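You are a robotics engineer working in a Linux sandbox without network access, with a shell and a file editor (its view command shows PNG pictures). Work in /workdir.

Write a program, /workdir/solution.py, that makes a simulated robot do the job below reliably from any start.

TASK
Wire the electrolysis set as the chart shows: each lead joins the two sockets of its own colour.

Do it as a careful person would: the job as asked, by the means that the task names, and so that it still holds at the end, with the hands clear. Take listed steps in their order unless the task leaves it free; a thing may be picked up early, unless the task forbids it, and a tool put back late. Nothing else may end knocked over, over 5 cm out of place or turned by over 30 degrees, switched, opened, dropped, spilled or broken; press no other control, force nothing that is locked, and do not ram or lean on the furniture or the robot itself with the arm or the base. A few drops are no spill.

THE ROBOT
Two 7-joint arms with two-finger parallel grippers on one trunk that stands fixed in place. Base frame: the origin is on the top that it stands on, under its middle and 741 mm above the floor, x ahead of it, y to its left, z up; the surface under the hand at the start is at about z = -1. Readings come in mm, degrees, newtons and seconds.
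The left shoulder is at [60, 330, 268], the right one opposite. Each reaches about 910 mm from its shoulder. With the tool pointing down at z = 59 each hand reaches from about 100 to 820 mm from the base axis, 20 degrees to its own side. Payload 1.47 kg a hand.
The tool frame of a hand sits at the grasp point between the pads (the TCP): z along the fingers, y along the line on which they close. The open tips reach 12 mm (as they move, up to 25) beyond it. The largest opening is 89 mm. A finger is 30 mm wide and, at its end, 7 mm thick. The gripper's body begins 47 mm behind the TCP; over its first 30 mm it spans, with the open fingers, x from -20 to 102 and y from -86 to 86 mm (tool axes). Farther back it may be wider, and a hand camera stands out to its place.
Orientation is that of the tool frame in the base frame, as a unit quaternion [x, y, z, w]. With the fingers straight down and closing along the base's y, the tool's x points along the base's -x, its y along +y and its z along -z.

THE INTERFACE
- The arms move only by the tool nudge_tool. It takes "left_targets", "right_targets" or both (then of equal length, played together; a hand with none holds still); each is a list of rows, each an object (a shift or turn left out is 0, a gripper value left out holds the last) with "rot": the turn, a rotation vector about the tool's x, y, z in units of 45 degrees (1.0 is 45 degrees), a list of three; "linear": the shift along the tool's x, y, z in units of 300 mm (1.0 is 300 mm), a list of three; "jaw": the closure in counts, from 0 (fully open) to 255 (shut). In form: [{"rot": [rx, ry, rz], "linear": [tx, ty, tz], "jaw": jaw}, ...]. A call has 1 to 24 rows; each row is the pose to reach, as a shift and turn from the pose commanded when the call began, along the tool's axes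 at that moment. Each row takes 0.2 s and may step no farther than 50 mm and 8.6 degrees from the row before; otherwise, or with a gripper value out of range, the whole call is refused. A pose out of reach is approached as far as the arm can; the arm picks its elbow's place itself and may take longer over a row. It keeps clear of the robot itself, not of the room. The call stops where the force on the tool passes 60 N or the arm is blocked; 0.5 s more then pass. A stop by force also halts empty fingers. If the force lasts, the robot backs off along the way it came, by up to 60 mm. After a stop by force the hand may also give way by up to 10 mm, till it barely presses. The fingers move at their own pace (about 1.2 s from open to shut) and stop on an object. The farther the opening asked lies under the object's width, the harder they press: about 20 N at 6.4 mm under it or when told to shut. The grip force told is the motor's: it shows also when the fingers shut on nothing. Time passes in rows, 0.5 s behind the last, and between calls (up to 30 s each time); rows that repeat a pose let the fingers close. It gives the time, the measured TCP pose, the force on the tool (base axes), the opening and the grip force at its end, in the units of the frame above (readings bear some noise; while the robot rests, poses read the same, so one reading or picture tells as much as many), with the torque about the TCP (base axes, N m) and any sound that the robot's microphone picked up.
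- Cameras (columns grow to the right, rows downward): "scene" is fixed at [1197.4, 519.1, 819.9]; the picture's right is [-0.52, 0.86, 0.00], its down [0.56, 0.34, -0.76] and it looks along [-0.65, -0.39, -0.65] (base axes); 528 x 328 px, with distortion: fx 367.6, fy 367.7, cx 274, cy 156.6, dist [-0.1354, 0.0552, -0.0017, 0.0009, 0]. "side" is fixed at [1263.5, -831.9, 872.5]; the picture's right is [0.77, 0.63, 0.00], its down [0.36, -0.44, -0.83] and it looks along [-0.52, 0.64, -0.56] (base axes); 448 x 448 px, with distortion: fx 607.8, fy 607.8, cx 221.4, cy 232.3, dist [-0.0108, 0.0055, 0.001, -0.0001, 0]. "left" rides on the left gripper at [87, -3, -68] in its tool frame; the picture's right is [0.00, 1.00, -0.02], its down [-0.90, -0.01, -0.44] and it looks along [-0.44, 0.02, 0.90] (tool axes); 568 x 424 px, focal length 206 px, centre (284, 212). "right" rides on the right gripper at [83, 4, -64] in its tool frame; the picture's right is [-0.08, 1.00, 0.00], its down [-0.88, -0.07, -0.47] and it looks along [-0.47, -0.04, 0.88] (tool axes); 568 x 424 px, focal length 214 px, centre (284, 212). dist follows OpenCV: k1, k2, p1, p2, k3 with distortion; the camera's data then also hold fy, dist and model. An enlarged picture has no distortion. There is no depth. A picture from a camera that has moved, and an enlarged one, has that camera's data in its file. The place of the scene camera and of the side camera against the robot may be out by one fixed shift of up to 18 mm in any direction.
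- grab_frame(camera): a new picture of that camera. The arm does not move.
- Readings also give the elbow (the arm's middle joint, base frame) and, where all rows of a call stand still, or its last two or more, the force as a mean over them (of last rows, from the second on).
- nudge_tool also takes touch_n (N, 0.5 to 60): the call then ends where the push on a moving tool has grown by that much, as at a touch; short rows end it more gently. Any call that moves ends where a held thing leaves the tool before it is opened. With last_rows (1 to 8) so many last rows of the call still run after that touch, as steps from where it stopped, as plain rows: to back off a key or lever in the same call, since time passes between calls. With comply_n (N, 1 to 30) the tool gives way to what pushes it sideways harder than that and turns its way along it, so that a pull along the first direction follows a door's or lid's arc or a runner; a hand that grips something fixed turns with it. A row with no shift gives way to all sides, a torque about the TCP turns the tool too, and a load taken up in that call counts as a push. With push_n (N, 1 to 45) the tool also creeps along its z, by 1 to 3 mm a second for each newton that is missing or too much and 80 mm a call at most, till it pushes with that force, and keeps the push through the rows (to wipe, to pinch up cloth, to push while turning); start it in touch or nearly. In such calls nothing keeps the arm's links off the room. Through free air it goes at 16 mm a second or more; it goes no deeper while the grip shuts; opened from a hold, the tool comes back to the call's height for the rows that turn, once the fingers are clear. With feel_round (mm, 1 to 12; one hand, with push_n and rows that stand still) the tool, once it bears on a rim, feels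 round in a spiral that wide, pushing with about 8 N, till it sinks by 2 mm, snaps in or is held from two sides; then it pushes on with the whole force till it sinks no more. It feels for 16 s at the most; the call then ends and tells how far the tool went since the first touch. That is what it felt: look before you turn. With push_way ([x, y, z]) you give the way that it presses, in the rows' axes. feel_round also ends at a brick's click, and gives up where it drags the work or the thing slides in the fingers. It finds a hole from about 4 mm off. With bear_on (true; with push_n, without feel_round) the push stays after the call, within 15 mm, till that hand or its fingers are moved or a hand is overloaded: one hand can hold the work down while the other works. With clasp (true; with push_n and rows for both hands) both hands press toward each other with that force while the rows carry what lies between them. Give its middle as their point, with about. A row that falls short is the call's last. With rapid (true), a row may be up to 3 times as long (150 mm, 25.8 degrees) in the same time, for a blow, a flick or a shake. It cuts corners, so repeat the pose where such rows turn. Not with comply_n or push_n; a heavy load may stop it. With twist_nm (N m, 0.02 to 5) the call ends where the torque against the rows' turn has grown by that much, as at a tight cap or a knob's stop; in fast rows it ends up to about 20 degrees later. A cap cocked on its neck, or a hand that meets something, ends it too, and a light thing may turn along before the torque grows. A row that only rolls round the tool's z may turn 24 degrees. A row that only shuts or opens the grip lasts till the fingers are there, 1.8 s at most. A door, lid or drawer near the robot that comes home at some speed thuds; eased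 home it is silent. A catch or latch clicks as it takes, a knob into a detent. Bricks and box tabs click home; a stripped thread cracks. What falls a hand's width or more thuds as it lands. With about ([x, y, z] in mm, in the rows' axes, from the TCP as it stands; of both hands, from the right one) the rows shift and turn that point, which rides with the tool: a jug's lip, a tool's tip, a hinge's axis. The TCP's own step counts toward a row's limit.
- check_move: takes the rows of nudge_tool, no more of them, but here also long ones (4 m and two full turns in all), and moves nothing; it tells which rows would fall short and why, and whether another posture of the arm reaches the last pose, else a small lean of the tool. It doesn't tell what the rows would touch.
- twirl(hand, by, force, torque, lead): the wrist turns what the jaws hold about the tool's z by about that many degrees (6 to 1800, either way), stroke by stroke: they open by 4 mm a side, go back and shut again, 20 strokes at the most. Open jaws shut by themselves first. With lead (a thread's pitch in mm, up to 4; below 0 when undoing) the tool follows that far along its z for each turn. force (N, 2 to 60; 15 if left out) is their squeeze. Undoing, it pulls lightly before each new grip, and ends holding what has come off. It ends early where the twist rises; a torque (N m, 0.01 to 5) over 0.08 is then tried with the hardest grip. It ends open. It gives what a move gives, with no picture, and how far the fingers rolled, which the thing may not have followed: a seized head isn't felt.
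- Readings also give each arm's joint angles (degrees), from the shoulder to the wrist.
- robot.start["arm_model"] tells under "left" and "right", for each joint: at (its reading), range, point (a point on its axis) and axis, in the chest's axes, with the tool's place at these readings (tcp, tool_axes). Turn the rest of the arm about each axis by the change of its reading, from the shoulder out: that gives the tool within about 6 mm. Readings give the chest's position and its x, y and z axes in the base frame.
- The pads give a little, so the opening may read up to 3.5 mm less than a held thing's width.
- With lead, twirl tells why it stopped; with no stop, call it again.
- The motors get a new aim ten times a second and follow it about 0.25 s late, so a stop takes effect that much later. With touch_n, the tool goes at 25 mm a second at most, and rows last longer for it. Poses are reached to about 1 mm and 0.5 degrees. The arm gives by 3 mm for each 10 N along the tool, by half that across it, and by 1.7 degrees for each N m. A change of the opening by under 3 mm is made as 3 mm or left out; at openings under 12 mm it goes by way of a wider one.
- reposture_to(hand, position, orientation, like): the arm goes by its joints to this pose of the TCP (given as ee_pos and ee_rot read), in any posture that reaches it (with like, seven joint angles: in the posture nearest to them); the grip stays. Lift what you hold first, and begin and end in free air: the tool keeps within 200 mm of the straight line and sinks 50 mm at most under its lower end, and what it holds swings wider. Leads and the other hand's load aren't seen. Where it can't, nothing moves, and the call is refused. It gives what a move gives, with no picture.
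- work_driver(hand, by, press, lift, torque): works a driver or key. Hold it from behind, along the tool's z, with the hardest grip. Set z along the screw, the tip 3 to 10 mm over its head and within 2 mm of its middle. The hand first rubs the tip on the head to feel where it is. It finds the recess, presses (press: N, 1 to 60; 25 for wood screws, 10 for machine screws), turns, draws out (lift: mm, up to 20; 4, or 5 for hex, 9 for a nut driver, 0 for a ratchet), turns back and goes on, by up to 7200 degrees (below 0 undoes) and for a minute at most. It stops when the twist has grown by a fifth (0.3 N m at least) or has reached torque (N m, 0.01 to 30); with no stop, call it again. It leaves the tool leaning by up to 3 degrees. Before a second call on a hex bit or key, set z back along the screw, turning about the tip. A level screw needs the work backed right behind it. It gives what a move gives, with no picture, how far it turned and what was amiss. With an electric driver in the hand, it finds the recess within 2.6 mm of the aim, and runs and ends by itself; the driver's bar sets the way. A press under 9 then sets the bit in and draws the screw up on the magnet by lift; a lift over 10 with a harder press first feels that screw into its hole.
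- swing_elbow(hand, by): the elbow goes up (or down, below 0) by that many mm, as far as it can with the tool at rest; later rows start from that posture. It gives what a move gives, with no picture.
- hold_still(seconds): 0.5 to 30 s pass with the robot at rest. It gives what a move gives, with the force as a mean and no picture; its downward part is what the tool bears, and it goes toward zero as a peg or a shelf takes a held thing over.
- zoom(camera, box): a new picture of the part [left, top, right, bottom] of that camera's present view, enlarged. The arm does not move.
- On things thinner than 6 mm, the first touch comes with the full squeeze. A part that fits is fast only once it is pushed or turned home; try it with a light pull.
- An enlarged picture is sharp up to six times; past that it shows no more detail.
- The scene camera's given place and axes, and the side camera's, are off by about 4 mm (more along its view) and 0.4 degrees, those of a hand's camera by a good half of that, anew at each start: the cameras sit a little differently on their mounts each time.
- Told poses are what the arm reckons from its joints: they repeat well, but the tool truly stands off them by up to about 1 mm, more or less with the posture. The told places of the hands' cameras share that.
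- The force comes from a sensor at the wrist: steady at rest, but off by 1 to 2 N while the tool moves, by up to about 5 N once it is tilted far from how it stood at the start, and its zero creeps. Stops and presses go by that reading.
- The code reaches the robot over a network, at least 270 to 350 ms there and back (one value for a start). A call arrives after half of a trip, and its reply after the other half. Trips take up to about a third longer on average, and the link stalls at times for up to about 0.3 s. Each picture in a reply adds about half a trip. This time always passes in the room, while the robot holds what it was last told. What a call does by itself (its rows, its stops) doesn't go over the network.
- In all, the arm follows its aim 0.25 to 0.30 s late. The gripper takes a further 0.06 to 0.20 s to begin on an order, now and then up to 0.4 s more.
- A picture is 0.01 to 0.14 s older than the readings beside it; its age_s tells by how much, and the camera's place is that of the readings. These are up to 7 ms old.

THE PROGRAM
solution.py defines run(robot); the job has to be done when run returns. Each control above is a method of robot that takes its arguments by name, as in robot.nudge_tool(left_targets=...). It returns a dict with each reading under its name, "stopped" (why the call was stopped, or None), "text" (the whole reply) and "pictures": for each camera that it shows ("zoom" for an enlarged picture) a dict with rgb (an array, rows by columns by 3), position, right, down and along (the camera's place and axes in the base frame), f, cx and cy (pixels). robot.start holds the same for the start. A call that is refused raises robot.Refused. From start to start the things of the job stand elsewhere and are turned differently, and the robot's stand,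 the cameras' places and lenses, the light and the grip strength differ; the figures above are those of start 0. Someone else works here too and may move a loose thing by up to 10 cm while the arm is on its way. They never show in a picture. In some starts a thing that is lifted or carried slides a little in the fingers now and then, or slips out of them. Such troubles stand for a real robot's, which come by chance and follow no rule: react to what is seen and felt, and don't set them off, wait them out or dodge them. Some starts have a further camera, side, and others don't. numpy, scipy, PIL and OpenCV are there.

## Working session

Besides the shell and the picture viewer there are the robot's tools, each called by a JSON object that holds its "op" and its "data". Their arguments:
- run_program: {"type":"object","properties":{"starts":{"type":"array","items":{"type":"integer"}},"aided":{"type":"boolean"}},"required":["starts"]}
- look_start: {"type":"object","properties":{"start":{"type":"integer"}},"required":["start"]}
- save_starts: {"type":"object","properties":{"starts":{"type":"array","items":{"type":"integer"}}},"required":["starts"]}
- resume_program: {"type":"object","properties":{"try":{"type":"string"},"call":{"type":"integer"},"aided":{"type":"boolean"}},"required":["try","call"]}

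Start 0 reads:
time_s: 0.0
left_ee_pos: [390.7, 247.9, 347.9]
left_ee_rot: [0.0, 1.0, 0.0, 0.0]
left_force: [0.0, 0.0, 0.0]
left_torque: [0.0, 0.0, 0.0]
left_grip_width: 88.8
left_grasp_force: 0.0
left_joint angles: [29.8, -27.3, -12.0, 122.5, -5.5, 84.3, -160.4]
left_elbow: [-12.0, 383.0, 552.1]
right_ee_pos: [386.1, -69.4, 362.7]
right_ee_rot: [0.001, 1.0, 0.0, 0.0]
right_force: [0.0, 0.0, 0.0]
right_torque: [0.0, 0.0, 0.0]
right_grip_width: 88.8
right_grasp_force: 0.0
right_joint angles: [36.0, -11.5, 2.3, 107.0, 0.5, 84.5, -141.7]
right_elbow: [53.0, -331.9, 566.0]
chest position: [-0.1, -0.1, 268.1]
chest axes: [[1.0, 0.0002, 0.0], [-0.0002, 1.0, 0.0], [0.0, 0.0, 1.0]]
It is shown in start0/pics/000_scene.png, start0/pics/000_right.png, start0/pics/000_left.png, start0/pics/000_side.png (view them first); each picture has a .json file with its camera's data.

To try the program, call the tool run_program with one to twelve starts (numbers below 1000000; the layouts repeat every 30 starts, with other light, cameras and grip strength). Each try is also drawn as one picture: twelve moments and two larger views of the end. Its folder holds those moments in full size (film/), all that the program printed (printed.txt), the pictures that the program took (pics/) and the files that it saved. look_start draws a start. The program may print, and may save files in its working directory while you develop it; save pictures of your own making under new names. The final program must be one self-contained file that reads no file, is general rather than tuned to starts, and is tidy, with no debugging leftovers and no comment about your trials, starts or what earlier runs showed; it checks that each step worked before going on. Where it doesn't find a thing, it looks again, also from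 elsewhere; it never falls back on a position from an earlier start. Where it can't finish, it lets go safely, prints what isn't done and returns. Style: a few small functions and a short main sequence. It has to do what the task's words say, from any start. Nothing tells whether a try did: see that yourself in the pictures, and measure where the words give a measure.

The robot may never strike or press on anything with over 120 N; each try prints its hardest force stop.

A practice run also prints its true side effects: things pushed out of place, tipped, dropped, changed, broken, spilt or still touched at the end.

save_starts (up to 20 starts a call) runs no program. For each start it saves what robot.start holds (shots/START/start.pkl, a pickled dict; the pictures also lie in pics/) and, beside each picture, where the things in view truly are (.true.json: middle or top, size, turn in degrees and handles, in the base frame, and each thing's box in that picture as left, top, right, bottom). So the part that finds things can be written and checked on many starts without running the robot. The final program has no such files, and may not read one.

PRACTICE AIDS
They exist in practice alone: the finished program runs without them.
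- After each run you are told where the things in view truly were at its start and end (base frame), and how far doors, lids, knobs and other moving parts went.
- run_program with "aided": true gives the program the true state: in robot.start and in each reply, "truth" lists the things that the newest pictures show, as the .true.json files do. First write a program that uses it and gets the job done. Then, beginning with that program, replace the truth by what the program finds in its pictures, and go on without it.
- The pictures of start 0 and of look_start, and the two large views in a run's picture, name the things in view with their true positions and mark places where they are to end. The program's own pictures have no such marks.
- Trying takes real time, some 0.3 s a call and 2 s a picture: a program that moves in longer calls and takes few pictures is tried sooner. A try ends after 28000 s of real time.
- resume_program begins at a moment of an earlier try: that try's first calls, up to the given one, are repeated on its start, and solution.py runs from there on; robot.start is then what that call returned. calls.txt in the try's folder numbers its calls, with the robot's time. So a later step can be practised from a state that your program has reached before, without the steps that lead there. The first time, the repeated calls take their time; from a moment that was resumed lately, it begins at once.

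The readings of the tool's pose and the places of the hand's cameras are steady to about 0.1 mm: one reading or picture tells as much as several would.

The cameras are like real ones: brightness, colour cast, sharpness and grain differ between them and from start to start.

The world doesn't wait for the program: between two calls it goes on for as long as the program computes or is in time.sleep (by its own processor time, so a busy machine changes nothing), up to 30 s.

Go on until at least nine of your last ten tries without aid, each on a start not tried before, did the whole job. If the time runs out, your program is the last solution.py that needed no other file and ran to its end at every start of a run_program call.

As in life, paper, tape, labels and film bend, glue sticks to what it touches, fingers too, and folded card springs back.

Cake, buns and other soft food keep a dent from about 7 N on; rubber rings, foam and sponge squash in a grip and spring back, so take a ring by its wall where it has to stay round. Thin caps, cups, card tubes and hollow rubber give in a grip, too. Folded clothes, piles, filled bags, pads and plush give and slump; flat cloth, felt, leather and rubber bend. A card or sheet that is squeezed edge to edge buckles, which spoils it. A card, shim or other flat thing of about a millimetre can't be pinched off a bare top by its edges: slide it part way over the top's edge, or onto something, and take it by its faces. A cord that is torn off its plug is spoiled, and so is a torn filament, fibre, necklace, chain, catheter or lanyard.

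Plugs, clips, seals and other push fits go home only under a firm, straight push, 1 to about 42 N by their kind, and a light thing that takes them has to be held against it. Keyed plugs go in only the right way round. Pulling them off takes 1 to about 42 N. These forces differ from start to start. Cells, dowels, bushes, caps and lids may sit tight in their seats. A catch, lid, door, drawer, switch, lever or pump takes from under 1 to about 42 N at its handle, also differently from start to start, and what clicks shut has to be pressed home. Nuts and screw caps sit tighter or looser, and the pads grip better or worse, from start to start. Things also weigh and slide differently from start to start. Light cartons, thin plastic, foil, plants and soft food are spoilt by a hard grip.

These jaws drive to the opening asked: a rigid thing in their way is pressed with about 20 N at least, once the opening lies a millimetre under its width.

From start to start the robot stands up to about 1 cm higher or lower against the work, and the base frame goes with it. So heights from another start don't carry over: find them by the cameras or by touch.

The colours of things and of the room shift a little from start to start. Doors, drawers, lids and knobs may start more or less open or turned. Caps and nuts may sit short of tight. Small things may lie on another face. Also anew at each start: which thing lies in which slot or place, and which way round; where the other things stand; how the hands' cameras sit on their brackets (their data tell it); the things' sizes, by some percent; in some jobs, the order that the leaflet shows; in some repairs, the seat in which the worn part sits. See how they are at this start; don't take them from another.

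```bash
cd /workdir; ls -laR . | head -50; cat start0/pics/*.json; nproc; free -g; python3 -c "import cv2,scipy,numpy;print(cv2.__version__,scipy.__version__,numpy.__version__)"
```

```text
.:
total 16
drwxr-xr-x  4 agent agent 4096 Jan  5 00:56 .
drwxr-xr-x 22 root  root  4096 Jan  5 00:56 ..
drwxr-xr-x  2 agent agent 4096 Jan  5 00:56 pics
drwxr-xr-x  3 agent agent 4096 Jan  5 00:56 start0

./pics:
total 8
drwxr-xr-x 2 agent agent 4096 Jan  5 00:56 .
drwxr-xr-x 4 agent agent 4096 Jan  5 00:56 ..

./start0:
total 12
drwxr-xr-x 3 agent agent 4096 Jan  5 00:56 .
drwxr-xr-x 4 agent agent 4096 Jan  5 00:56 ..
drwxr-xr-x 2 agent agent 4096 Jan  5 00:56 pics

./start0/pics:
total 1304
drwxr-xr-x 2 agent agent   4096 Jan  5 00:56 .
drwxr-xr-x 3 agent agent   4096 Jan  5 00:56 ..
-rw-r--r-- 1 agent agent    195 Jan  1  1970 000_left.json
-rw-r--r-- 1 agent agent 319487 Jan  1  1970 000_left.png
-rw-r--r-- 1 agent agent    195 Jan  1  1970 000_right.json
-rw-r--r-- 1 agent agent 336897 Jan  1  1970 000_right.png
-rw-r--r-- 1 agent agent    275 Jan  1  1970 000_scene.json
-rw-r--r-- 1 agent agent 297861 Jan  1  1970 000_scene.png
-rw-r--r-- 1 agent agent    273 Jan  1  1970 000_side.json
-rw-r--r-- 1 agent agent 349716 Jan  1  1970 000_side.png
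{"position": [305.0, 243.7, 416.0], "right": [-0.004, 0.9998, 0.0187], "down": [0.8959, -0.0047, 0.4444], "along": [0.4444, 0.0186, -0.8956], "f": 205.8, "cx": 284.0, "cy": 212.0, "age_s": 0.023}{"position": [302.3, -65.1, 426.3], "right": [0.0781, 0.997, -0.001], "down": [0.8819, -0.0686, 0.4665], "along": [0.4651, -0.0373, -0.8845], "f": 213.6, "cx": 284.0, "cy": 212.0, "age_s": 0.025}{"position": [1197.4, 519.1, 819.9], "right": [-0.5178, 0.8555, 0.0], "down": [0.5565, 0.3369, -0.7595], "along": [-0.6497, -0.3933, -0.6505], "f": 367.6, "cx": 274.0, "cy": 156.6, "fy": 367.7, "dist": [-0.1354, 0.0552, -0.0017, 0.0009, 0], "model": "radial", "age_s": 0.073}{"position": [1263.5, -831.9, 872.5], "right": [0.7731, 0.6342, 0.0], "down": [0.3577, -0.4361, -0.8257], "along": [-0.5237, 0.6384, -0.564], "f": 607.8, "cx": 221.4, "cy": 232.3, "fy": 607.8, "dist": [-0.0108, 0.0055, 0.001, -0.0001, 0], "model": "radial", "age_s": 0.109}2
               total        used        free      shared  buff/cache   available
Mem:               3           0           3           0           0           3
Swap:              0           0           0
4.12.0 1.16.1 2.3.5
```

View /workdir/start0/pics/000_scene.png

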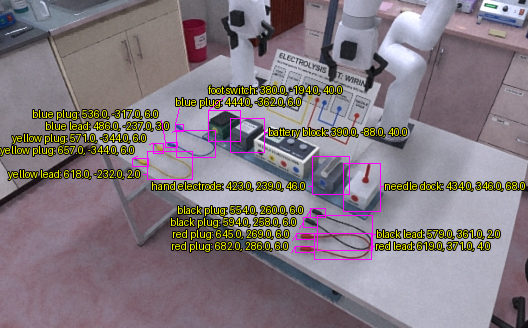

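View /workdir/start0/pics/000_right.png

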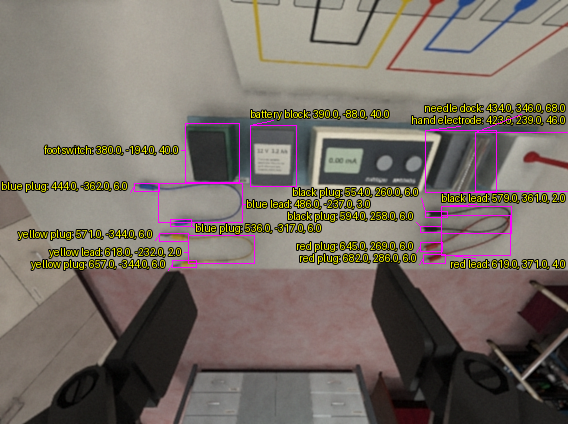

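View /workdir/start0/pics/000_left.png

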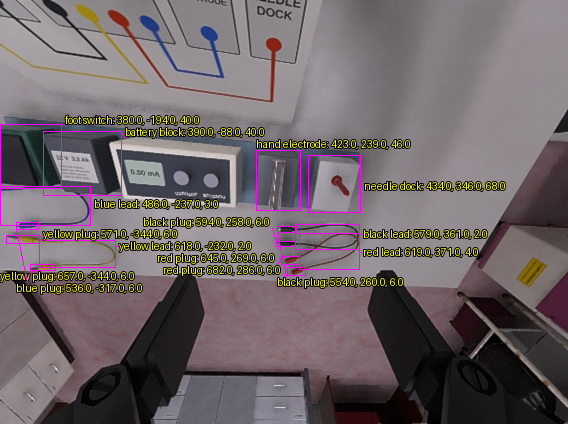

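View /workdir/start0/pics/000_side.png

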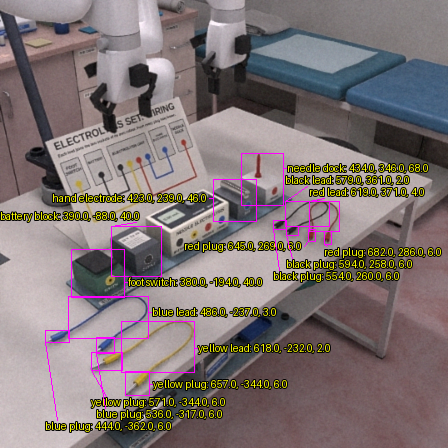

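{"op": "save_starts", "data": {"starts": [0,1,2,3,4,5,6,7,8,9,10,11,12,13,14,15,16,17,18,19]}}

```text
shots/0: start.pkl, pics/000_scene.true.json, pics/000_right.true.json, pics/000_left.true.json, pics/000_side.true.json
shots/1: start.pkl, pics/000_scene.true.json, pics/000_right.true.json, pics/000_left.true.json, pics/000_side.true.json
shots/2: start.pkl, pics/000_scene.true.json, pics/000_right.true.json, pics/000_left.true.json, pics/000_side.true.json
shots/3: start.pkl, pics/000_scene.true.json, pics/000_right.true.json, pics/000_left.true.json, pics/000_side.true.json
shots/4: start.pkl, pics/000_scene.true.json, pics/000_right.true.json, pics/000_left.true.json, pics/000_side.true.json
shots/5: start.pkl, pics/000_scene.true.json, pics/000_right.true.json, pics/000_left.true.json, pics/000_side.true.json
shots/6: start.pkl, pics/000_scene.true.json, pics/000_right.true.json, pics/000_left.true.json, pics/000_side.true.json
shots/7: start.pkl, pics/000_scene.true.json, pics/000_right.true.json, pics/000_left.true.json, pics/000_side.true.json
shots/8: start.pkl, pics/000_scene.true.json, pics/000_right.true.json, pics/000_left.true.json, pics/000_side.true.json
shots/9: start.pkl, pics/000_scene.true.json, pics/000_right.true.json, pics/000_left.true.json, pics/000_side.true.json
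shots/10: start.pkl, pics/000_scene.true.json, pics/000_right.true.json, pics/000_left.true.json, pics/000_side.true.json
shots/11: start.pkl, pics/000_scene.true.json, pics/000_right.true.json, pics/000_left.true.json, pics/000_side.true.json
shots/12: start.pkl, pics/000_scene.true.json, pics/000_right.true.json, pics/000_left.true.json, pics/000_side.true.json
shots/13: start.pkl, pics/000_scene.true.json, pics/000_right.true.json, pics/000_left.true.json, pics/000_side.true.json
shots/14: start.pkl, pics/000_scene.true.json, pics/000_right.true.json, pics/000_left.true.json, pics/000_side.true.json
shots/15: start.pkl, pics/000_scene.true.json, pics/000_right.true.json, pics/000_left.true.json, pics/000_side.true.json
shots/16: start.pkl, pics/000_scene.true.json, pics/000_right.true.json, pics/000_left.true.json, pics/000_side.true.json
shots/17: start.pkl, pics/000_scene.true.json, pics/000_right.true.json, pics/000_left.true.json, pics/000_side.true.json
shots/18: start.pkl, pics/000_scene.true.json, pics/000_right.true.json, pics/000_left.true.json, pics/000_side.true.json
shots/19: start.pkl, pics/000_scene.true.json, pics/000_right.true.json, pics/000_left.true.json, pics/000_side.true.json
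```

{"op": "save_starts", "data": {"starts": [20,21,22,23,24,25,26,27,28,29,30,31,32,33,34,35,36,37,38,39]}}

```text
shots/20: start.pkl, pics/000_scene.true.json, pics/000_right.true.json, pics/000_left.true.json, pics/000_side.true.json
shots/21: start.pkl, pics/000_scene.true.json, pics/000_right.true.json, pics/000_left.true.json, pics/000_side.true.json
shots/22: start.pkl, pics/000_scene.true.json, pics/000_right.true.json, pics/000_left.true.json, pics/000_side.true.json
shots/23: start.pkl, pics/000_scene.true.json, pics/000_right.true.json, pics/000_left.true.json, pics/000_side.true.json
shots/24: start.pkl, pics/000_scene.true.json, pics/000_right.true.json, pics/000_left.true.json, pics/000_side.true.json
shots/25: start.pkl, pics/000_scene.true.json, pics/000_right.true.json, pics/000_left.true.json, pics/000_side.true.json
shots/26: start.pkl, pics/000_scene.true.json, pics/000_right.true.json, pics/000_left.true.json, pics/000_side.true.json
shots/27: start.pkl, pics/000_scene.true.json, pics/000_right.true.json, pics/000_left.true.json, pics/000_side.true.json
shots/28: start.pkl, pics/000_scene.true.json, pics/000_right.true.json, pics/000_left.true.json, pics/000_side.true.json
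shots/29: start.pkl, pics/000_scene.true.json, pics/000_right.true.json, pics/000_left.true.json, pics/000_side.true.json
shots/30: start.pkl, pics/000_scene.true.json, pics/000_right.true.json, pics/000_left.true.json, pics/000_side.true.json
shots/31: start.pkl, pics/000_scene.true.json, pics/000_right.true.json, pics/000_left.true.json, pics/000_side.true.json
shots/32: start.pkl, pics/000_scene.true.json, pics/000_right.true.json, pics/000_left.true.json, pics/000_side.true.json
shots/33: start.pkl, pics/000_scene.true.json, pics/000_right.true.json, pics/000_left.true.json, pics/000_side.true.json
shots/34: start.pkl, pics/000_scene.true.json, pics/000_right.true.json, pics/000_left.true.json, pics/000_side.true.json
shots/35: start.pkl, pics/000_scene.true.json, pics/000_right.true.json, pics/000_left.true.json, pics/000_side.true.json
shots/36: start.pkl, pics/000_scene.true.json, pics/000_right.true.json, pics/000_left.true.json, pics/000_side.true.json
shots/37: start.pkl, pics/000_scene.true.json, pics/000_right.true.json, pics/000_left.true.json, pics/000_side.true.json
shots/38: start.pkl, pics/000_scene.true.json, pics/000_right.true.json, pics/000_left.true.json, pics/000_side.true.json
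shots/39: start.pkl, pics/000_scene.true.json, pics/000_right.true.json, pics/000_left.true.json, pics/000_side.true.json
```

```bash
cd /workdir; ls shots/0 shots/0/pics; cat shots/0/pics/000_scene.true.json; echo; cat shots/0/pics/000_side.true.json; python3 -c "
import pickle
s=pickle.load(open('shots/0/start.pkl','rb'))
for k,v in s.items():
    if k!='pictures': print(k,':',v)
for k,v in s['pictures'].items(): print(k,{a:(b if a!='rgb' else b.shape) for a,b in v.items()})
"
```

```text
shots/0:
pics
start.pkl

shots/0/pics:
000_left.json
000_left.png
000_left.true.json
000_right.json
000_right.png
000_right.true.json
000_scene.json
000_scene.png
000_scene.true.json
000_side.json
000_side.png
000_side.true.json
{"time_s": 0.0, "things": [{"name": "red lead", "centre": [619.0, 371.0, 4.0], "corners": [[613.0, 433.0, 3.0], [572.0, 413.0, 4.0], [635.0, 290.0, 6.0], [672.0, 307.0, 6.0]], "top_z": 7.0, "box": [314, 233, 371, 259]}, {"name": "red plug", "centre": [682.0, 286.0, 6.0], "size": [13.0, 13.0, 50.0], "yaw": -153.0, "tilt": 90, "foot_top_z": [-1.0, 13.0], "box": [295, 246, 314, 252]}, {"name": "red plug", "centre": [645.0, 269.0, 6.0], "size": [13.0, 13.0, 50.0], "yaw": 22.0, "tilt": 90, "foot_top_z": [-2.0, 13.0], "box": [296, 233, 314, 239]}, {"name": "yellow lead", "centre": [618.0, -232.0, 2.0], "corners": [[641.0, -172.0, 1.0], [598.0, -171.0, 1.0], [579.0, -314.0, 6.0], [653.0, -314.0, 6.0]], "top_z": 6.0, "box": [147, 151, 192, 179]}, {"name": "yellow plug", "centre": [657.0, -344.0, 6.0], "size": [13.0, 13.0, 66.0], "yaw": -43.0, "tilt": 90, "foot_top_z": [-1.0, 13.0], "box": [132, 158, 148, 166]}, {"name": "yellow plug", "centre": [571.0, -344.0, 6.0], "size": [13.0, 13.0, 66.0], "yaw": -141.0, "tilt": 90, "foot_top_z": [-1.0, 13.0], "box": [153, 143,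 163, 153]}, {"name": "blue lead", "centre": [486.0, -237.0, 3.0], "corners": [[519.0, -183.0, 1.0], [465.0, -178.0, 2.0], [449.0, -340.0, 6.0], [534.0, -294.0, 6.0]], "top_z": 6.0, "box": [176, 130, 215, 157]}, {"name": "blue plug", "centre": [536.0, -317.0, 6.0], "size": [13.0, 13.0, 50.0], "yaw": -173.0, "tilt": 90, "foot_top_z": [-2.0, 13.0], "box": [165, 142, 177, 147]}, {"name": "blue plug", "centre": [444.0, -362.0, 6.0], "size": [13.0, 13.0, 50.0], "yaw": -15.0, "tilt": 90, "foot_top_z": [-2.0, 13.0], "box": [175, 124, 183, 131]}, {"name": "black lead", "centre": [579.0, 361.0, 2.0], "corners": [[601.0, 422.0, 1.0], [562.0, 425.0, 1.0], [555.0, 281.0, 6.0], [595.0, 279.0, 6.0]], "top_z": 6.0, "box": [317, 215, 372, 250]}, {"name": "black plug", "centre": [594.0, 258.0, 6.0], "size": [13.0, 13.0, 46.0], "yaw": -52.0, "tilt": 90, "foot_top_z": [-1.0, 13.0], "box": [303, 217, 317, 227]}, {"name": "black plug", "centre": [554.0, 260.0, 6.0], "size": [13.0, 13.0, 46.0], "yaw": -54.0, "tilt": 90, "foot_top_z": [-1.0, 13.0], "box": [310, 208, 325, 217]}, {"name": "hand electrode", "centre": [423.0, 239.0, 46.0], "size": [72.0, 94.0, 78.0], "yaw": 84.0, "tilt": 0, "foot_top_z": [7.0, 84.0], "box": [312, 156, 349, 194]}, {"name": "battery block", "centre": [390.0, -88.0, 40.0], "size": [72.0, 94.0, 67.0], "yaw": 84.0, "tilt": 0, "foot_top_z": [7.0, 73.0], "box": [230, 118, 264, 152]}, {"name": "needle dock", "centre": [434.0, 346.0, 68.0], "size": [72.0, 94.0, 123.0], "yaw": 84.0, "tilt": 0, "foot_top_z": [7.0, 130.0], "box": [343, 163, 380, 211]}, {"name": "foot switch", "centre": [380.0, -194.0, 40.0], "size": [72.0, 94.0, 67.0], "yaw": 84.0, "tilt": 0, "foot_top_z": [7.0, 74.0], "box": [208, 110, 240, 141]}]}
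{"time_s": 0.0, "things": [{"name": "red lead", "centre": [619.0, 371.0, 4.0], "corners": [[613.0, 433.0, 3.0], [572.0, 413.0, 4.0], [635.0, 290.0, 6.0], [672.0, 307.0, 6.0]], "top_z": 7.0, "box": [309, 201, 339, 231]}, {"name": "red plug", "centre": [682.0, 286.0, 6.0], "size": [13.0, 13.0, 50.0], "yaw": -153.0, "tilt": 90, "foot_top_z": [-1.0, 13.0], "box": [324, 231, 331, 244]}, {"name": "red plug", "centre": [645.0, 269.0, 6.0], "size": [13.0, 13.0, 50.0], "yaw": 22.0, "tilt": 90, "foot_top_z": [-2.0, 13.0], "box": [308, 229, 315, 241]}, {"name": "yellow lead", "centre": [618.0, -232.0, 2.0], "corners": [[641.0, -172.0, 1.0], [598.0, -171.0, 1.0], [579.0, -314.0, 6.0], [653.0, -314.0, 6.0]], "top_z": 6.0, "box": [121, 321, 194, 372]}, {"name": "yellow plug", "centre": [657.0, -344.0, 6.0], "size": [13.0, 13.0, 66.0], "yaw": -43.0, "tilt": 90, "foot_top_z": [-1.0, 13.0], "box": [125, 371, 149, 395]}, {"name": "yellow plug", "centre": [571.0, -344.0, 6.0], "size": [13.0, 13.0, 66.0], "yaw": -141.0, "tilt": 90, "foot_top_z": [-1.0, 13.0], "box": [91, 352, 122, 370]}, {"name": "blue lead", "centre": [486.0, -237.0, 3.0], "corners": [[519.0, -183.0, 1.0], [465.0, -178.0, 2.0], [449.0, -340.0, 6.0], [534.0, -294.0, 6.0]], "top_z": 6.0, "box": [68, 296, 148, 338]}, {"name": "blue plug", "centre": [536.0, -317.0, 6.0], "size": [13.0, 13.0, 50.0], "yaw": -173.0, "tilt": 90, "foot_top_z": [-2.0, 13.0], "box": [96, 337, 114, 353]}, {"name": "blue plug", "centre": [444.0, -362.0, 6.0], "size": [13.0, 13.0, 50.0], "yaw": -15.0, "tilt": 90, "foot_top_z": [-2.0, 13.0], "box": [45, 330, 69, 342]}, {"name": "black lead", "centre": [579.0, 361.0, 2.0], "corners": [[601.0, 422.0, 1.0], [562.0, 425.0, 1.0], [555.0, 281.0, 6.0], [595.0, 279.0, 6.0]], "top_z": 6.0, "box": [285, 201, 329,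 226]}, {"name": "black plug", "centre": [594.0, 258.0, 6.0], "size": [13.0, 13.0, 46.0], "yaw": -52.0, "tilt": 90, "foot_top_z": [-1.0, 13.0], "box": [286, 226, 298, 235]}, {"name": "black plug", "centre": [554.0, 260.0, 6.0], "size": [13.0, 13.0, 46.0], "yaw": -54.0, "tilt": 90, "foot_top_z": [-1.0, 13.0], "box": [273, 220, 286, 229]}, {"name": "hand electrode", "centre": [423.0, 239.0, 46.0], "size": [72.0, 94.0, 78.0], "yaw": 84.0, "tilt": 0, "foot_top_z": [7.0, 84.0], "box": [213, 179, 256, 221]}, {"name": "battery block", "centre": [390.0, -88.0, 40.0], "size": [72.0, 94.0, 67.0], "yaw": 84.0, "tilt": 0, "foot_top_z": [7.0, 73.0], "box": [111, 226, 161, 276]}, {"name": "needle dock", "centre": [434.0, 346.0, 68.0], "size": [72.0, 94.0, 123.0], "yaw": 84.0, "tilt": 0, "foot_top_z": [7.0, 130.0], "box": [241, 153, 283, 205]}, {"name": "foot switch", "centre": [380.0, -194.0, 40.0], "size": [72.0, 94.0, 67.0], "yaw": 84.0, "tilt": 0, "foot_top_z": [7.0, 74.0], "box": [71, 249, 124, 297]}]}stopped : None
text : time_s: 0.0
left_ee_pos: [390.7, 247.9, 347.9]
left_ee_rot: [0.0, 1.0, 0.0, 0.0]
left_force: [0.0, 0.0, 0.0]
left_torque: [0.0, 0.0, 0.0]
left_grip_width: 88.8
left_grasp_force: 0.0
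left_joint angles: [29.8, -27.3, -12.0, 122.5, -5.5, 84.3, -160.4]
left_elbow: [-12.0, 383.0, 552.1]
right_ee_pos: [386.1, -69.4, 362.7]
right_ee_rot: [0.001, 1.0, 0.0, 0.0]
right_force: [0.0, 0.0, 0.0]
right_torque: [0.0, 0.0, 0.0]
right_grip_width: 88.8
right_grasp_force: 0.0
right_joint angles: [36.0, -11.5, 2.3, 107.0, 0.5, 84.5, -141.7]
right_elbow: [53.0, -331.9, 566.0]
chest position: [-0.1, -0.1, 268.1]
chest axes: [[1.0, 0.0002, 0.0], [-0.0002, 1.0, 0.0], [0.0, 0.0, 1.0]]
time_s : 0.0
left_ee_pos : [390.7, 247.9, 347.9]
left_ee_rot : [0.0, 1.0, 0.0, 0.0]
left_force : [0.0, 0.0, 0.0]
left_torque : [0.0, 0.0, 0.0]
left_grip_width : 88.8
left_grasp_force : 0.0
left_joint angles : [29.8, -27.3, -12.0, 122.5, -5.5, 84.3, -160.4]
left_elbow : [-12.0, 383.0, 552.1]
right_ee_pos : [386.1, -69.4, 362.7]
right_ee_rot : [0.001, 1.0, 0.0, 0.0]
right_force : [0.0, 0.0, 0.0]
right_torque : [0.0, 0.0, 0.0]
right_grip_width : 88.8
right_grasp_force : 0.0
right_joint angles : [36.0, -11.5, 2.3, 107.0, 0.5, 84.5, -141.7]
right_elbow : [53.0, -331.9, 566.0]
chest position : [-0.1, -0.1, 268.1]
chest axes : [[1.0, 0.0002, 0.0], [-0.0002, 1.0, 0.0], [0.0, 0.0, 1.0]]
arm_model : {'left': {'at': [29.77, -27.26, -11.99, 122.48, -5.5, 84.3, -160.37], 'range': [[-175.0, 175.0], [-116.0, 118.0], [-175.0, 175.0], [-3.0, 181.0], [-175.0, 175.0], [-95.0, 178.0], [-175.0, 175.0]], 'point': [[60.0, 330.0, 0.0], [60.0, 330.0, 0.0], [-56.5, 396.6, 260.5], [-11.5, 383.4, 284.0], [319.3, 273.4, 326.7], [319.3, 273.4, 326.7], [390.8, 247.9, 229.7]], 'axis': [[0.0, 0.0, -1.0], [0.4965, 0.8681, 0.0], [0.3976, -0.2274, -0.8889], [0.3253, 0.9408, -0.0952], [-0.9373, 0.3341, 0.0994], [0.3358, 0.9419, 0.0002], [0.0, -0.0002, 1.0]], 'slides': [False, False, False, False, False, False, False], 'tcp': [390.9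, 247.9, 79.9], 'tool_axes': [[-1.0, -0.0001, 0.0], [-0.0001, 1.0, 0.0002], [0.0, 0.0002, -1.0]]}, 'right': {'at': [35.99, -11.51, 2.31, 107.05, 0.45, 84.47, -141.69], 'range': [[-175.0, 175.0], [-116.0, 118.0], [-175.0, 175.0], [-3.0, 181.0], [-175.0, 175.0], [-95.0, 178.0], [-175.0, 175.0]], 'point': [[60.0, -330.0, 0.0], [60.0, -330.0, 0.0], [12.7, -364.4, 287.1], [53.0, -332.5, 297.6], [326.4, -116.5, 341.7], [326.4, -116.5, 341.7], [386.1, -69.5, 244.7]], 'axis': [[0.0, 0.0, 1.0], [-0.5877, 0.8091, 0.0], [-0.1615, -0.1173, 0.9799], [-0.6191, 0.7853, -0.008], [0.7821, 0.6156, -0.0965], [-0.6185, 0.7858, -0.0001], [-0.0001, -0.0002, -1.0]], 'slides': [False, False, False, False, False, False, False], 'tcp': [386.1, -69.5, 94.9], 'tool_axes': [[-1.0, 0.0017, 0.0001], [0.0017, 1.0, -0.0002], [-0.0001, -0.0002, -1.0]]}}
scene {'position': array([1197.4,  519.1,  819.9]), 'right': array([-0.5178,  0.8555,  0.    ]), 'down': array([ 0.5565,  0.3369, -0.7595]), 'along': array([-0.6497, -0.3933, -0.6505]), 'f': 367.6, 'cx': 274.0, 'cy': 156.6, 'fy': 367.7, 'dist': array([-0.1354,  0.0552, -0.0017,  0.0009,  0.    ]), 'model': 'radial', 'age_s': 0.073, 'rgb': (328, 528, 3)}
right {'position': array([302.3, -65.1, 426.3]), 'right': array([ 0.0781,  0.997 , -0.001 ]), 'down': array([ 0.8819, -0.0686,  0.4665]), 'along': array([ 0.4651, -0.0373, -0.8845]), 'f': 213.6, 'cx': 284.0, 'cy': 212.0, 'age_s': 0.025, 'rgb': (424, 568, 3)}
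left {'position': array([305. , 243.7, 416. ]), 'right': array([-0.004 ,  0.9998,  0.0187]), 'down': array([ 0.8959, -0.0047,  0.4444]), 'along': array([ 0.4444,  0.0186, -0.8956]), 'f': 205.8, 'cx': 284.0, 'cy': 212.0, 'age_s': 0.023, 'rgb': (424, 568, 3)}
side {'position': array([1263.5, -831.9,  872.5]), 'right': array([0.7731, 0.6342, 0.    ]), 'down': array([ 0.3577, -0.4361, -0.8257]), 'along': array([-0.5237,  0.6384, -0.564 ]), 'f': 607.8, 'cx': 221.4, 'cy': 232.3, 'fy': 607.8, 'dist': array([-0.0108,  0.0055,  0.001 , -0.0001,  0.    ]), 'model': 'radial', 'age_s': 0.109, 'rgb': (448, 448, 3)}
```

```bash
cd /workdir; mkdir -p v; cat > mont.py <<'E'
import pickle,numpy as np,cv2,sys
def load(i): return pickle.load(open(f'shots/{i}/start.pkl','rb'))
for name,rng in (('a',range(0,12)),('b',range(12,24)),('c',range(24,36))):
    ims=[]
    for i in rng:
        s=load(i); im=s['pictures']['scene']['rgb'][...,::-1].copy()
        print(i,im.shape,list(s['pictures']),s['pictures']['scene']['position'],s['pictures']['scene']['f'],s['left_ee_pos'],s['right_ee_pos'],s['pictures']['left']['rgb'].shape,s['pictures']['left']['f'],s['pictures']['right']['f'], 'dist' in s['pictures']['left'])
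        im=cv2.resize(im,(528,328))
        cv2.putText(im,str(i),(5,20),0,0.7,(0,255,255),2); ims.append(im)
    cv2.imwrite(f'v/m{name}.png',np.vstack([np.hstack(ims[k:k+3]) for k in range(0,12,3)]))
E
python3 mont.py
```

```text
0 (328, 528, 3) ['scene', 'right', 'left', 'side'] [1197.4  519.1  819.9] 367.6 [390.7, 247.9, 347.9] [386.1, -69.4, 362.7] (424, 568, 3) 205.8 213.6 False
1 (328, 528, 3) ['scene', 'right', 'left', 'side'] [1231.4  587.   424.3] 399.5 [413.9, 206.7, 318.5] [357.7, -158.2, 360.2] (424, 568, 3) 182.5 197.3 False
2 (328, 528, 3) ['scene', 'right', 'left', 'side'] [919.9 737.1 613.7] 369.2 [356.7, 294.6, 369.1] [442.9, -132.8, 276.5] (424, 568, 3) 183.0 217.7 False
3 (328, 528, 3) ['scene', 'right', 'left', 'side'] [1175.   823.2  831.5] 397.8 [361.2, 151.3, 351.0] [361.7, -149.6, 317.0] (424, 568, 3) 209.5 179.4 False
4 (328, 528, 3) ['scene', 'right', 'left', 'side'] [1107.   601.1  813.6] 368.6 [408.7, 217.4, 291.8] [370.2, -128.3, 349.1] (424, 568, 3) 201.8 215.8 False
5 (328, 528, 3) ['scene', 'right', 'left', 'side'] [1100.3 -722.5  747.2] 341.8 [381.2, 90.8, 368.9] [324.8, -218.6, 357.0] (424, 568, 3) 182.6 211.8 False
6 (328, 528, 3) ['scene', 'right', 'left', 'side'] [1062.7 -709.8  710.4] 317.2 [371.5, 124.2, 351.7] [424.6, -269.2, 379.9] (424, 568, 3) 196.2 194.8 False
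7 (328, 528, 3) ['scene', 'right', 'left', 'side'] [1061.4  630.4  351.5] 400.7 [379.1, 96.7, 363.0] [423.5, -186.6, 298.9] (424, 568, 3) 194.9 185.0 False
8 (328, 528, 3) ['scene', 'right', 'left', 'side'] [1292.2  404.1  347. ] 391.3 [359.2, 156.0, 366.6] [426.3, -180.4, 299.8] (424, 568, 3) 189.6 186.9 False
9 (328, 528, 3) ['scene', 'right', 'left', 'side'] [1248.9 -876.9  899.8] 401.8 [432.1, 163.8, 299.4] [388.9, -250.9, 316.0] (424, 568, 3) 203.1 176.6 False
10 (328, 528, 3) ['scene', 'right', 'left', 'side'] [1213.4 -597.7  696.2] 343.9 [417.7, 199.7, 319.8] [362.8, -146.3, 308.5] (424, 568, 3) 192.0 174.5 False
11 (328, 528, 3) ['scene', 'right', 'left', 'side'] [1114.   651.3  469.1] 376.6 [361.2, 152.4, 374.7] [374.4, -114.3, 345.8] (424, 568, 3) 196.1 199.1 False
12 (328, 528, 3) ['scene', 'right', 'left', 'side'] [ 1325.1 -1079.2   727. ] 409.8 [383.9, 566.0, 287.1] [347.9, -179.7, 343.7] (424, 568, 3) 199.5 212.0 False
13 (328, 528, 3) ['scene', 'right', 'left', 'side'] [923.1 630.5 404.7] 386.0 [377.4, 103.4, 377.8] [370.1, -277.8, 328.1] (424, 568, 3) 220.5 188.6 False
14 (328, 528, 3) ['scene', 'right', 'left', 'side'] [ 1615.7 -1274.8   569.1] 397.8 [369.4, 130.8, 335.5] [353.1, -170.3, 364.4] (424, 568, 3) 212.3 185.1 False
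15 (328, 528, 3) ['scene', 'right', 'left', 'side'] [1095.7  399.7  708.8] 327.6 [364.5, 142.8, 368.7] [359.8, -155.1, 319.2] (424, 568, 3) 187.5 199.3 False
16 (328, 528, 3) ['scene', 'right', 'left', 'side'] [1023.3 -769.8  637.2] 366.2 [366.9, 137.1, 304.6] [355.6, -163.4, 371.3] (424, 568, 3) 174.6 200.0 False
17 (328, 528, 3) ['scene', 'right', 'left', 'side'] [1082.5  411.7  823.1] 301.3 [435.7, 155.8, 279.0] [356.0, -162.7, 367.0] (424, 568, 3) 208.2 213.1 False
18 (328, 528, 3) ['scene', 'right', 'left', 'side'] [1037.1  690.   329.4] 396.9 [382.8, 83.2, 383.4] [340.7, -193.0, 374.6] (424, 568, 3) 193.5 195.5 False
19 (328, 528, 3) ['scene', 'right', 'left', 'side'] [789.  721.3 356.8] 402.2 [444.4, 130.1, 287.0] [387.3, -253.6, 348.0] (424, 568, 3) 186.7 194.9 False
20 (328, 528, 3) ['scene', 'right', 'left', 'side'] [1163.4  419.7  446.6] 395.7 [452.0, 98.6, 274.5] [415.3, -351.4, 287.8] (424, 568, 3) 191.3 213.3 False
21 (328, 528, 3) ['scene', 'right', 'left', 'side'] [1058.6  589.   347.4] 384.5 [384.7, 73.3, 323.0] [335.7, -201.7, 367.1] (424, 568, 3) 199.7 191.6 False
22 (328, 528, 3) ['scene', 'right', 'left', 'side'] [1254.3 -787.8  945.5] 430.7 [320.8, 224.5, 363.2] [373.3, -118.6, 315.0] (424, 568, 3) 187.8 210.6 False
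23 (328, 528, 3) ['scene', 'right', 'left', 'side'] [1105.6  689.3  340.3] 413.4 [400.2, 232.2, 334.8] [433.9, -330.3, 334.6] (424, 568, 3) 206.3 207.3 False
24 (328, 528, 3) ['scene', 'right', 'left', 'side'] [ 1288.3 -1041.7   471.7] 405.8 [359.8, 154.2, 332.3] [371.7, -123.5, 385.1] (424, 568, 3) 210.7 216.9 False
25 (328, 528, 3) ['scene', 'right', 'left', 'side'] [ 701.1   98.9 1052.4] 237.7 [350.2, 175.0, 376.6] [365.9, -139.9, 324.3] (424, 568, 3) 209.5 214.1 False
26 (328, 528, 3) ['scene', 'right', 'left', 'side'] [1079.5  638.7  441.9] 387.6 [414.2, 206.7, 301.1] [463.7, -180.2, 286.8] (424, 568, 3) 209.7 185.2 False
27 (328, 528, 3) ['scene', 'right', 'left', 'side'] [ 999.4 -513.8  827.7] 288.5 [387.0, 253.9, 279.7] [372.9, -121.9, 312.9] (424, 568, 3) 214.0 186.4 False
28 (328, 528, 3) ['scene', 'right', 'left', 'side'] [1107.5  602.   548.3] 363.1 [421.8, 189.1, 291.7] [440.4, -143.7, 289.7] (424, 568, 3) 205.8 190.4 False
29 (328, 528, 3) ['scene', 'right', 'left', 'side'] [1109.7 -450.2  771. ] 311.8 [417.0, 200.1, 305.0] [371.5, -122.9, 352.2] (424, 568, 3) 190.5 179.7 False
30 (328, 528, 3) ['scene', 'right', 'left', 'side'] [ 755.8  -34.2 1144. ] 269.5 [353.6, 298.7, 350.4] [387.9, -54.3, 328.3] (424, 568, 3) 205.5 212.3 False
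31 (328, 528, 3) ['scene', 'right', 'left', 'side'] [1207.1  483.7  642. ] 367.9 [341.8, 191.9, 346.0] [370.6, -126.3, 382.2] (424, 568, 3) 198.5 214.4 False
32 (328, 528, 3) ['scene', 'right', 'left', 'side'] [1043.4  604.6  693.2] 357.3 [370.2, 277.3, 369.0] [377.7, -103.3, 339.1] (424, 568, 3) 185.3 218.1 False
33 (328, 528, 3) ['scene', 'right', 'left', 'side'] [1399.1  649.6  810.5] 413.9 [429.4, 173.3, 275.4] [368.0, -134.3, 324.6] (424, 568, 3) 209.2 189.6 False
34 (328, 528, 3) ['scene', 'right', 'left', 'side'] [1136.9 -421.1  898.6] 297.0 [361.8, 149.0, 319.7] [407.6, -219.6, 280.0] (424, 568, 3) 219.1 205.7 False
35 (328, 528, 3) ['scene', 'right', 'left', 'side'] [1343.4  543.9  960. ] 409.8 [375.1, 111.7, 346.3] [344.3, -187.8, 364.8] (424, 568, 3) 213.3 175.3 False
```

View /workdir/v/ma.png

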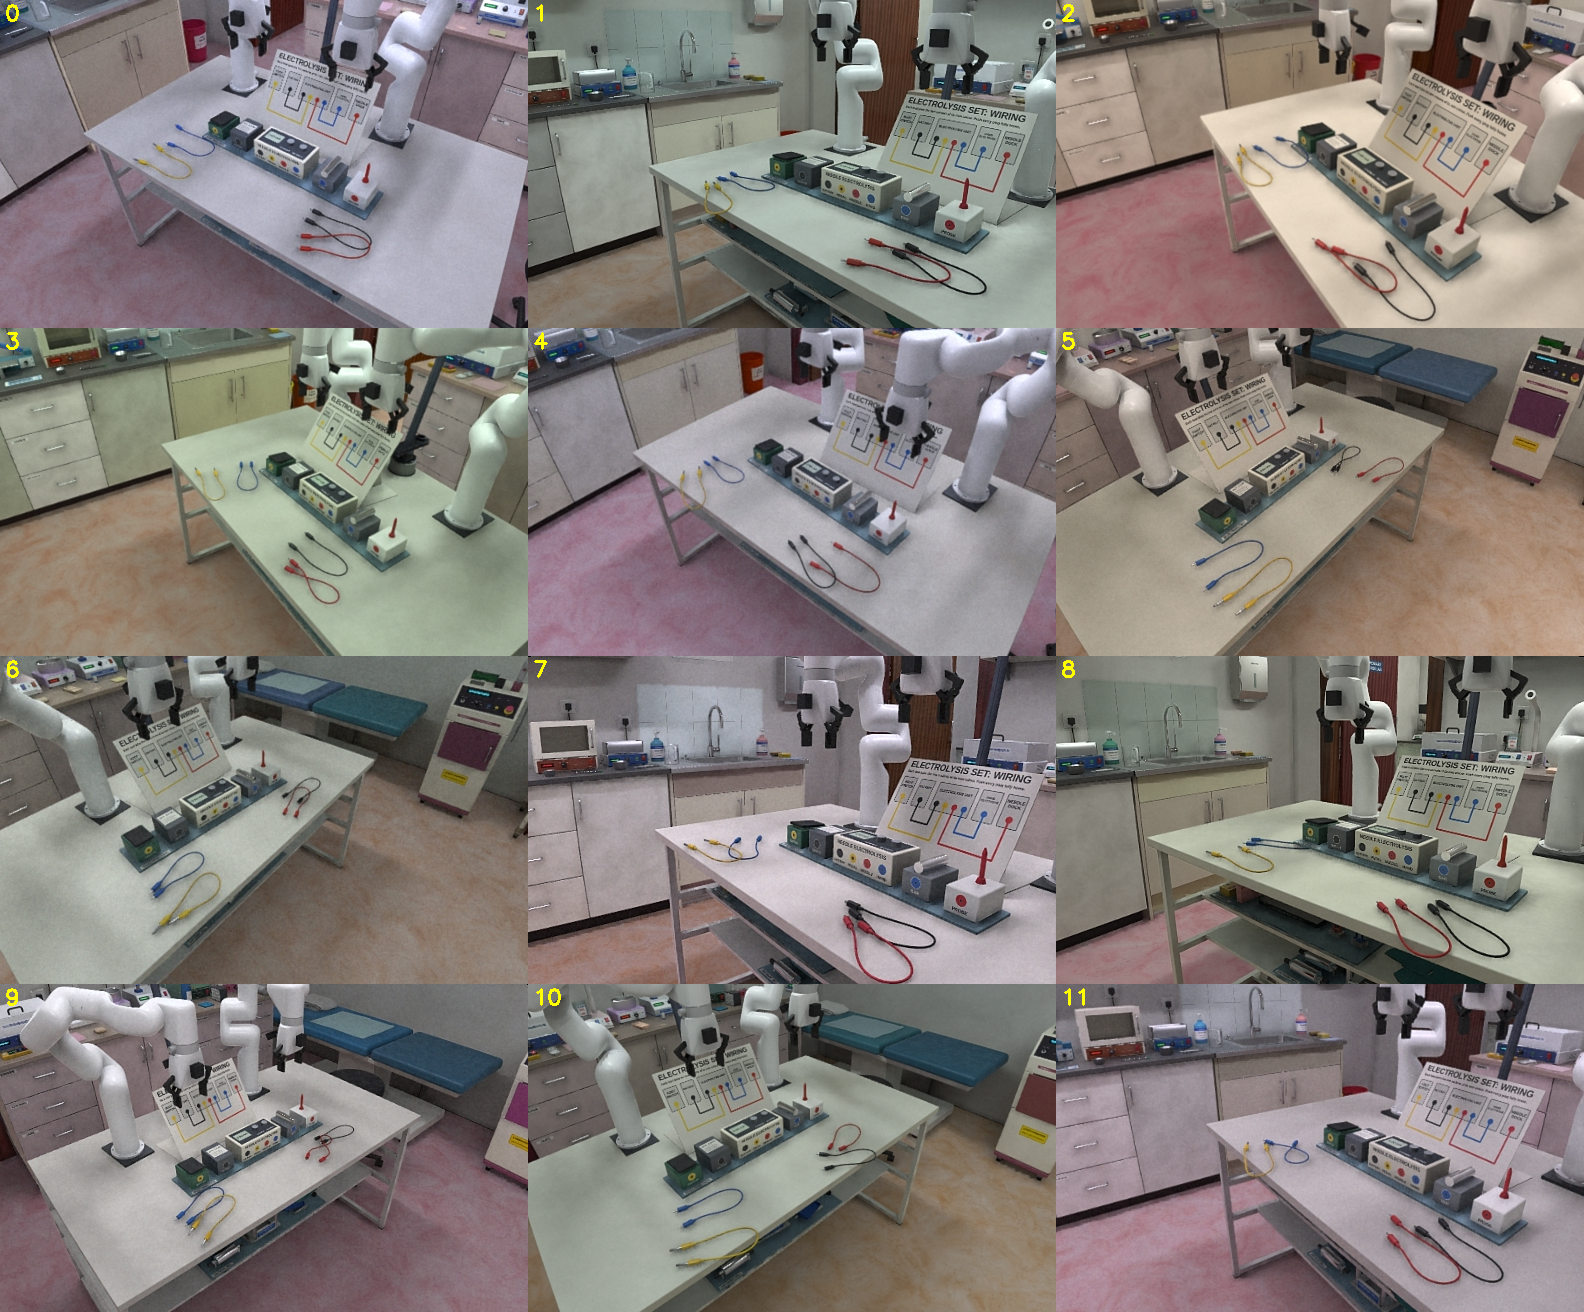

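View /workdir/v/mb.png

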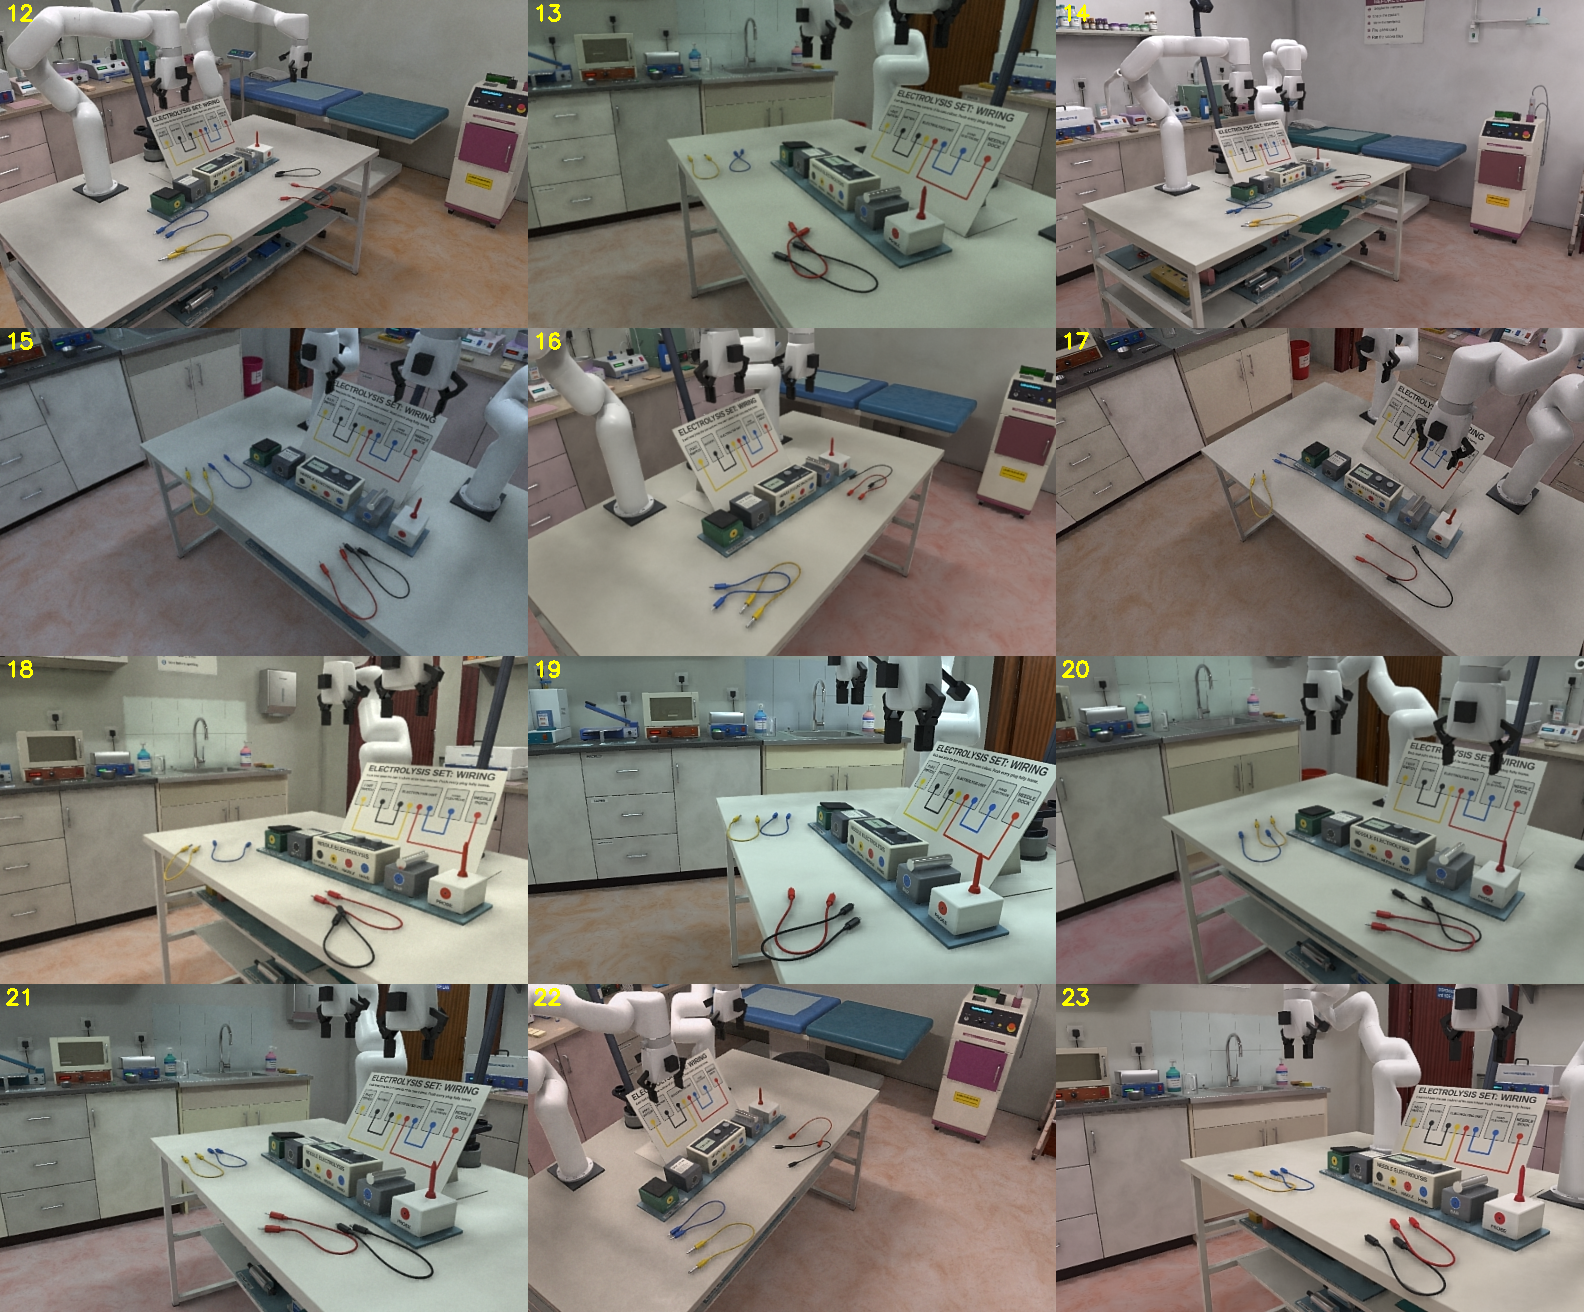

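```bash
cd /workdir; cat > tr.py <<'E'
import json,glob,numpy as np
def truth(i):
    out={}
    for f in glob.glob(f'shots/{i}/pics/*.true.json'):
        for t in json.load(open(f))['things']:
            out[(t['name'],tuple(t['centre']))]=t
    return list(out.values())
if __name__=='__main__':
  for i in range(40):
    T=truth(i)
    s=''
    for n in ('foot switch','battery block','hand electrode','needle dock'):
        t=[t for t in T if t['name']==n][0]; s+=f" {[int(v) for v in t['centre']]}/{t['yaw']:.0f}"
    print(i,s,t['size'],t['foot_top_z'], set(t['name'] for t in T if 'plug' not in t['name'] and 'lead' not in t['name'])-{'foot switch','battery block','hand electrode','needle dock'})
    print('     ',' '.join(f"{t['name'][:3]}{[int(v) for v in t['centre']]}{t['size'][2]:.0f}" for t in sorted(T,key=lambda t:t['name']) if 'plug' in t['name']).replace(', ',','))
E
python3 tr.py
```

```text
0  [380, -194, 40]/84 [390, -88, 40]/84 [423, 239, 46]/84 [434, 346, 68]/84 [72.0, 94.0, 123.0] [7.0, 130.0] set()
      bla[594,258,6]46 bla[554,260,6]46 blu[536,-317,6]50 blu[444,-362,6]50 red[682,286,6]50 red[645,269,6]50 yel[657,-344,6]66 yel[571,-344,6]66Traceback (most recent call last):
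  File "/workdir/tr.py", line 13, in <module>
    t=[t for t in T if t['name']==n][0]; s+=f" {[int(v) for v in t['centre']]}/{t['yaw']:.0f}"
      ~~~~~~~~~~~~~~~~~~~~~~~~~~~~~~^^^
IndexError: list index out of range
```

{"op": "look_start", "data": {"start": 7}}

```text
time_s: 0.0
left_ee_pos: [379.1, 96.7, 363.0]
left_ee_rot: [0.001, 1.0, 0.0, 0.0]
left_force: [0.0, 0.0, 0.0]
left_torque: [0.0, 0.0, 0.0]
left_grip_width: 88.8
left_grasp_force: 0.1
left_joint angles: [49.0, -16.1, -10.7, 111.0, -3.0, 84.7, -141.1]
left_elbow: [47.1, 360.0, 564.0]
right_ee_pos: [423.5, -186.6, 298.9]
right_ee_rot: [0.001, 1.0, 0.0, 0.0]
right_force: [0.0, 0.0, 0.0]
right_torque: [0.0, 0.0, 0.0]
right_grip_width: 88.8
right_grasp_force: 0.0
right_joint angles: [65.8, -22.3, -37.4, 122.3, -13.7, 76.1, -146.0]
right_elbow: [59.0, -409.0, 554.9]
chest position: [-0.3, -0.0, 268.1]
chest axes: [[1.0, -0.0004, 0.0], [0.0004, 1.0, 0.0], [0.0, 0.0, 1.0]]
pictures: runs/003_start7/pics/000_scene.png, runs/003_start7/pics/000_right.png, runs/003_start7/pics/000_left.png, runs/003_start7/pics/000_side.png
```

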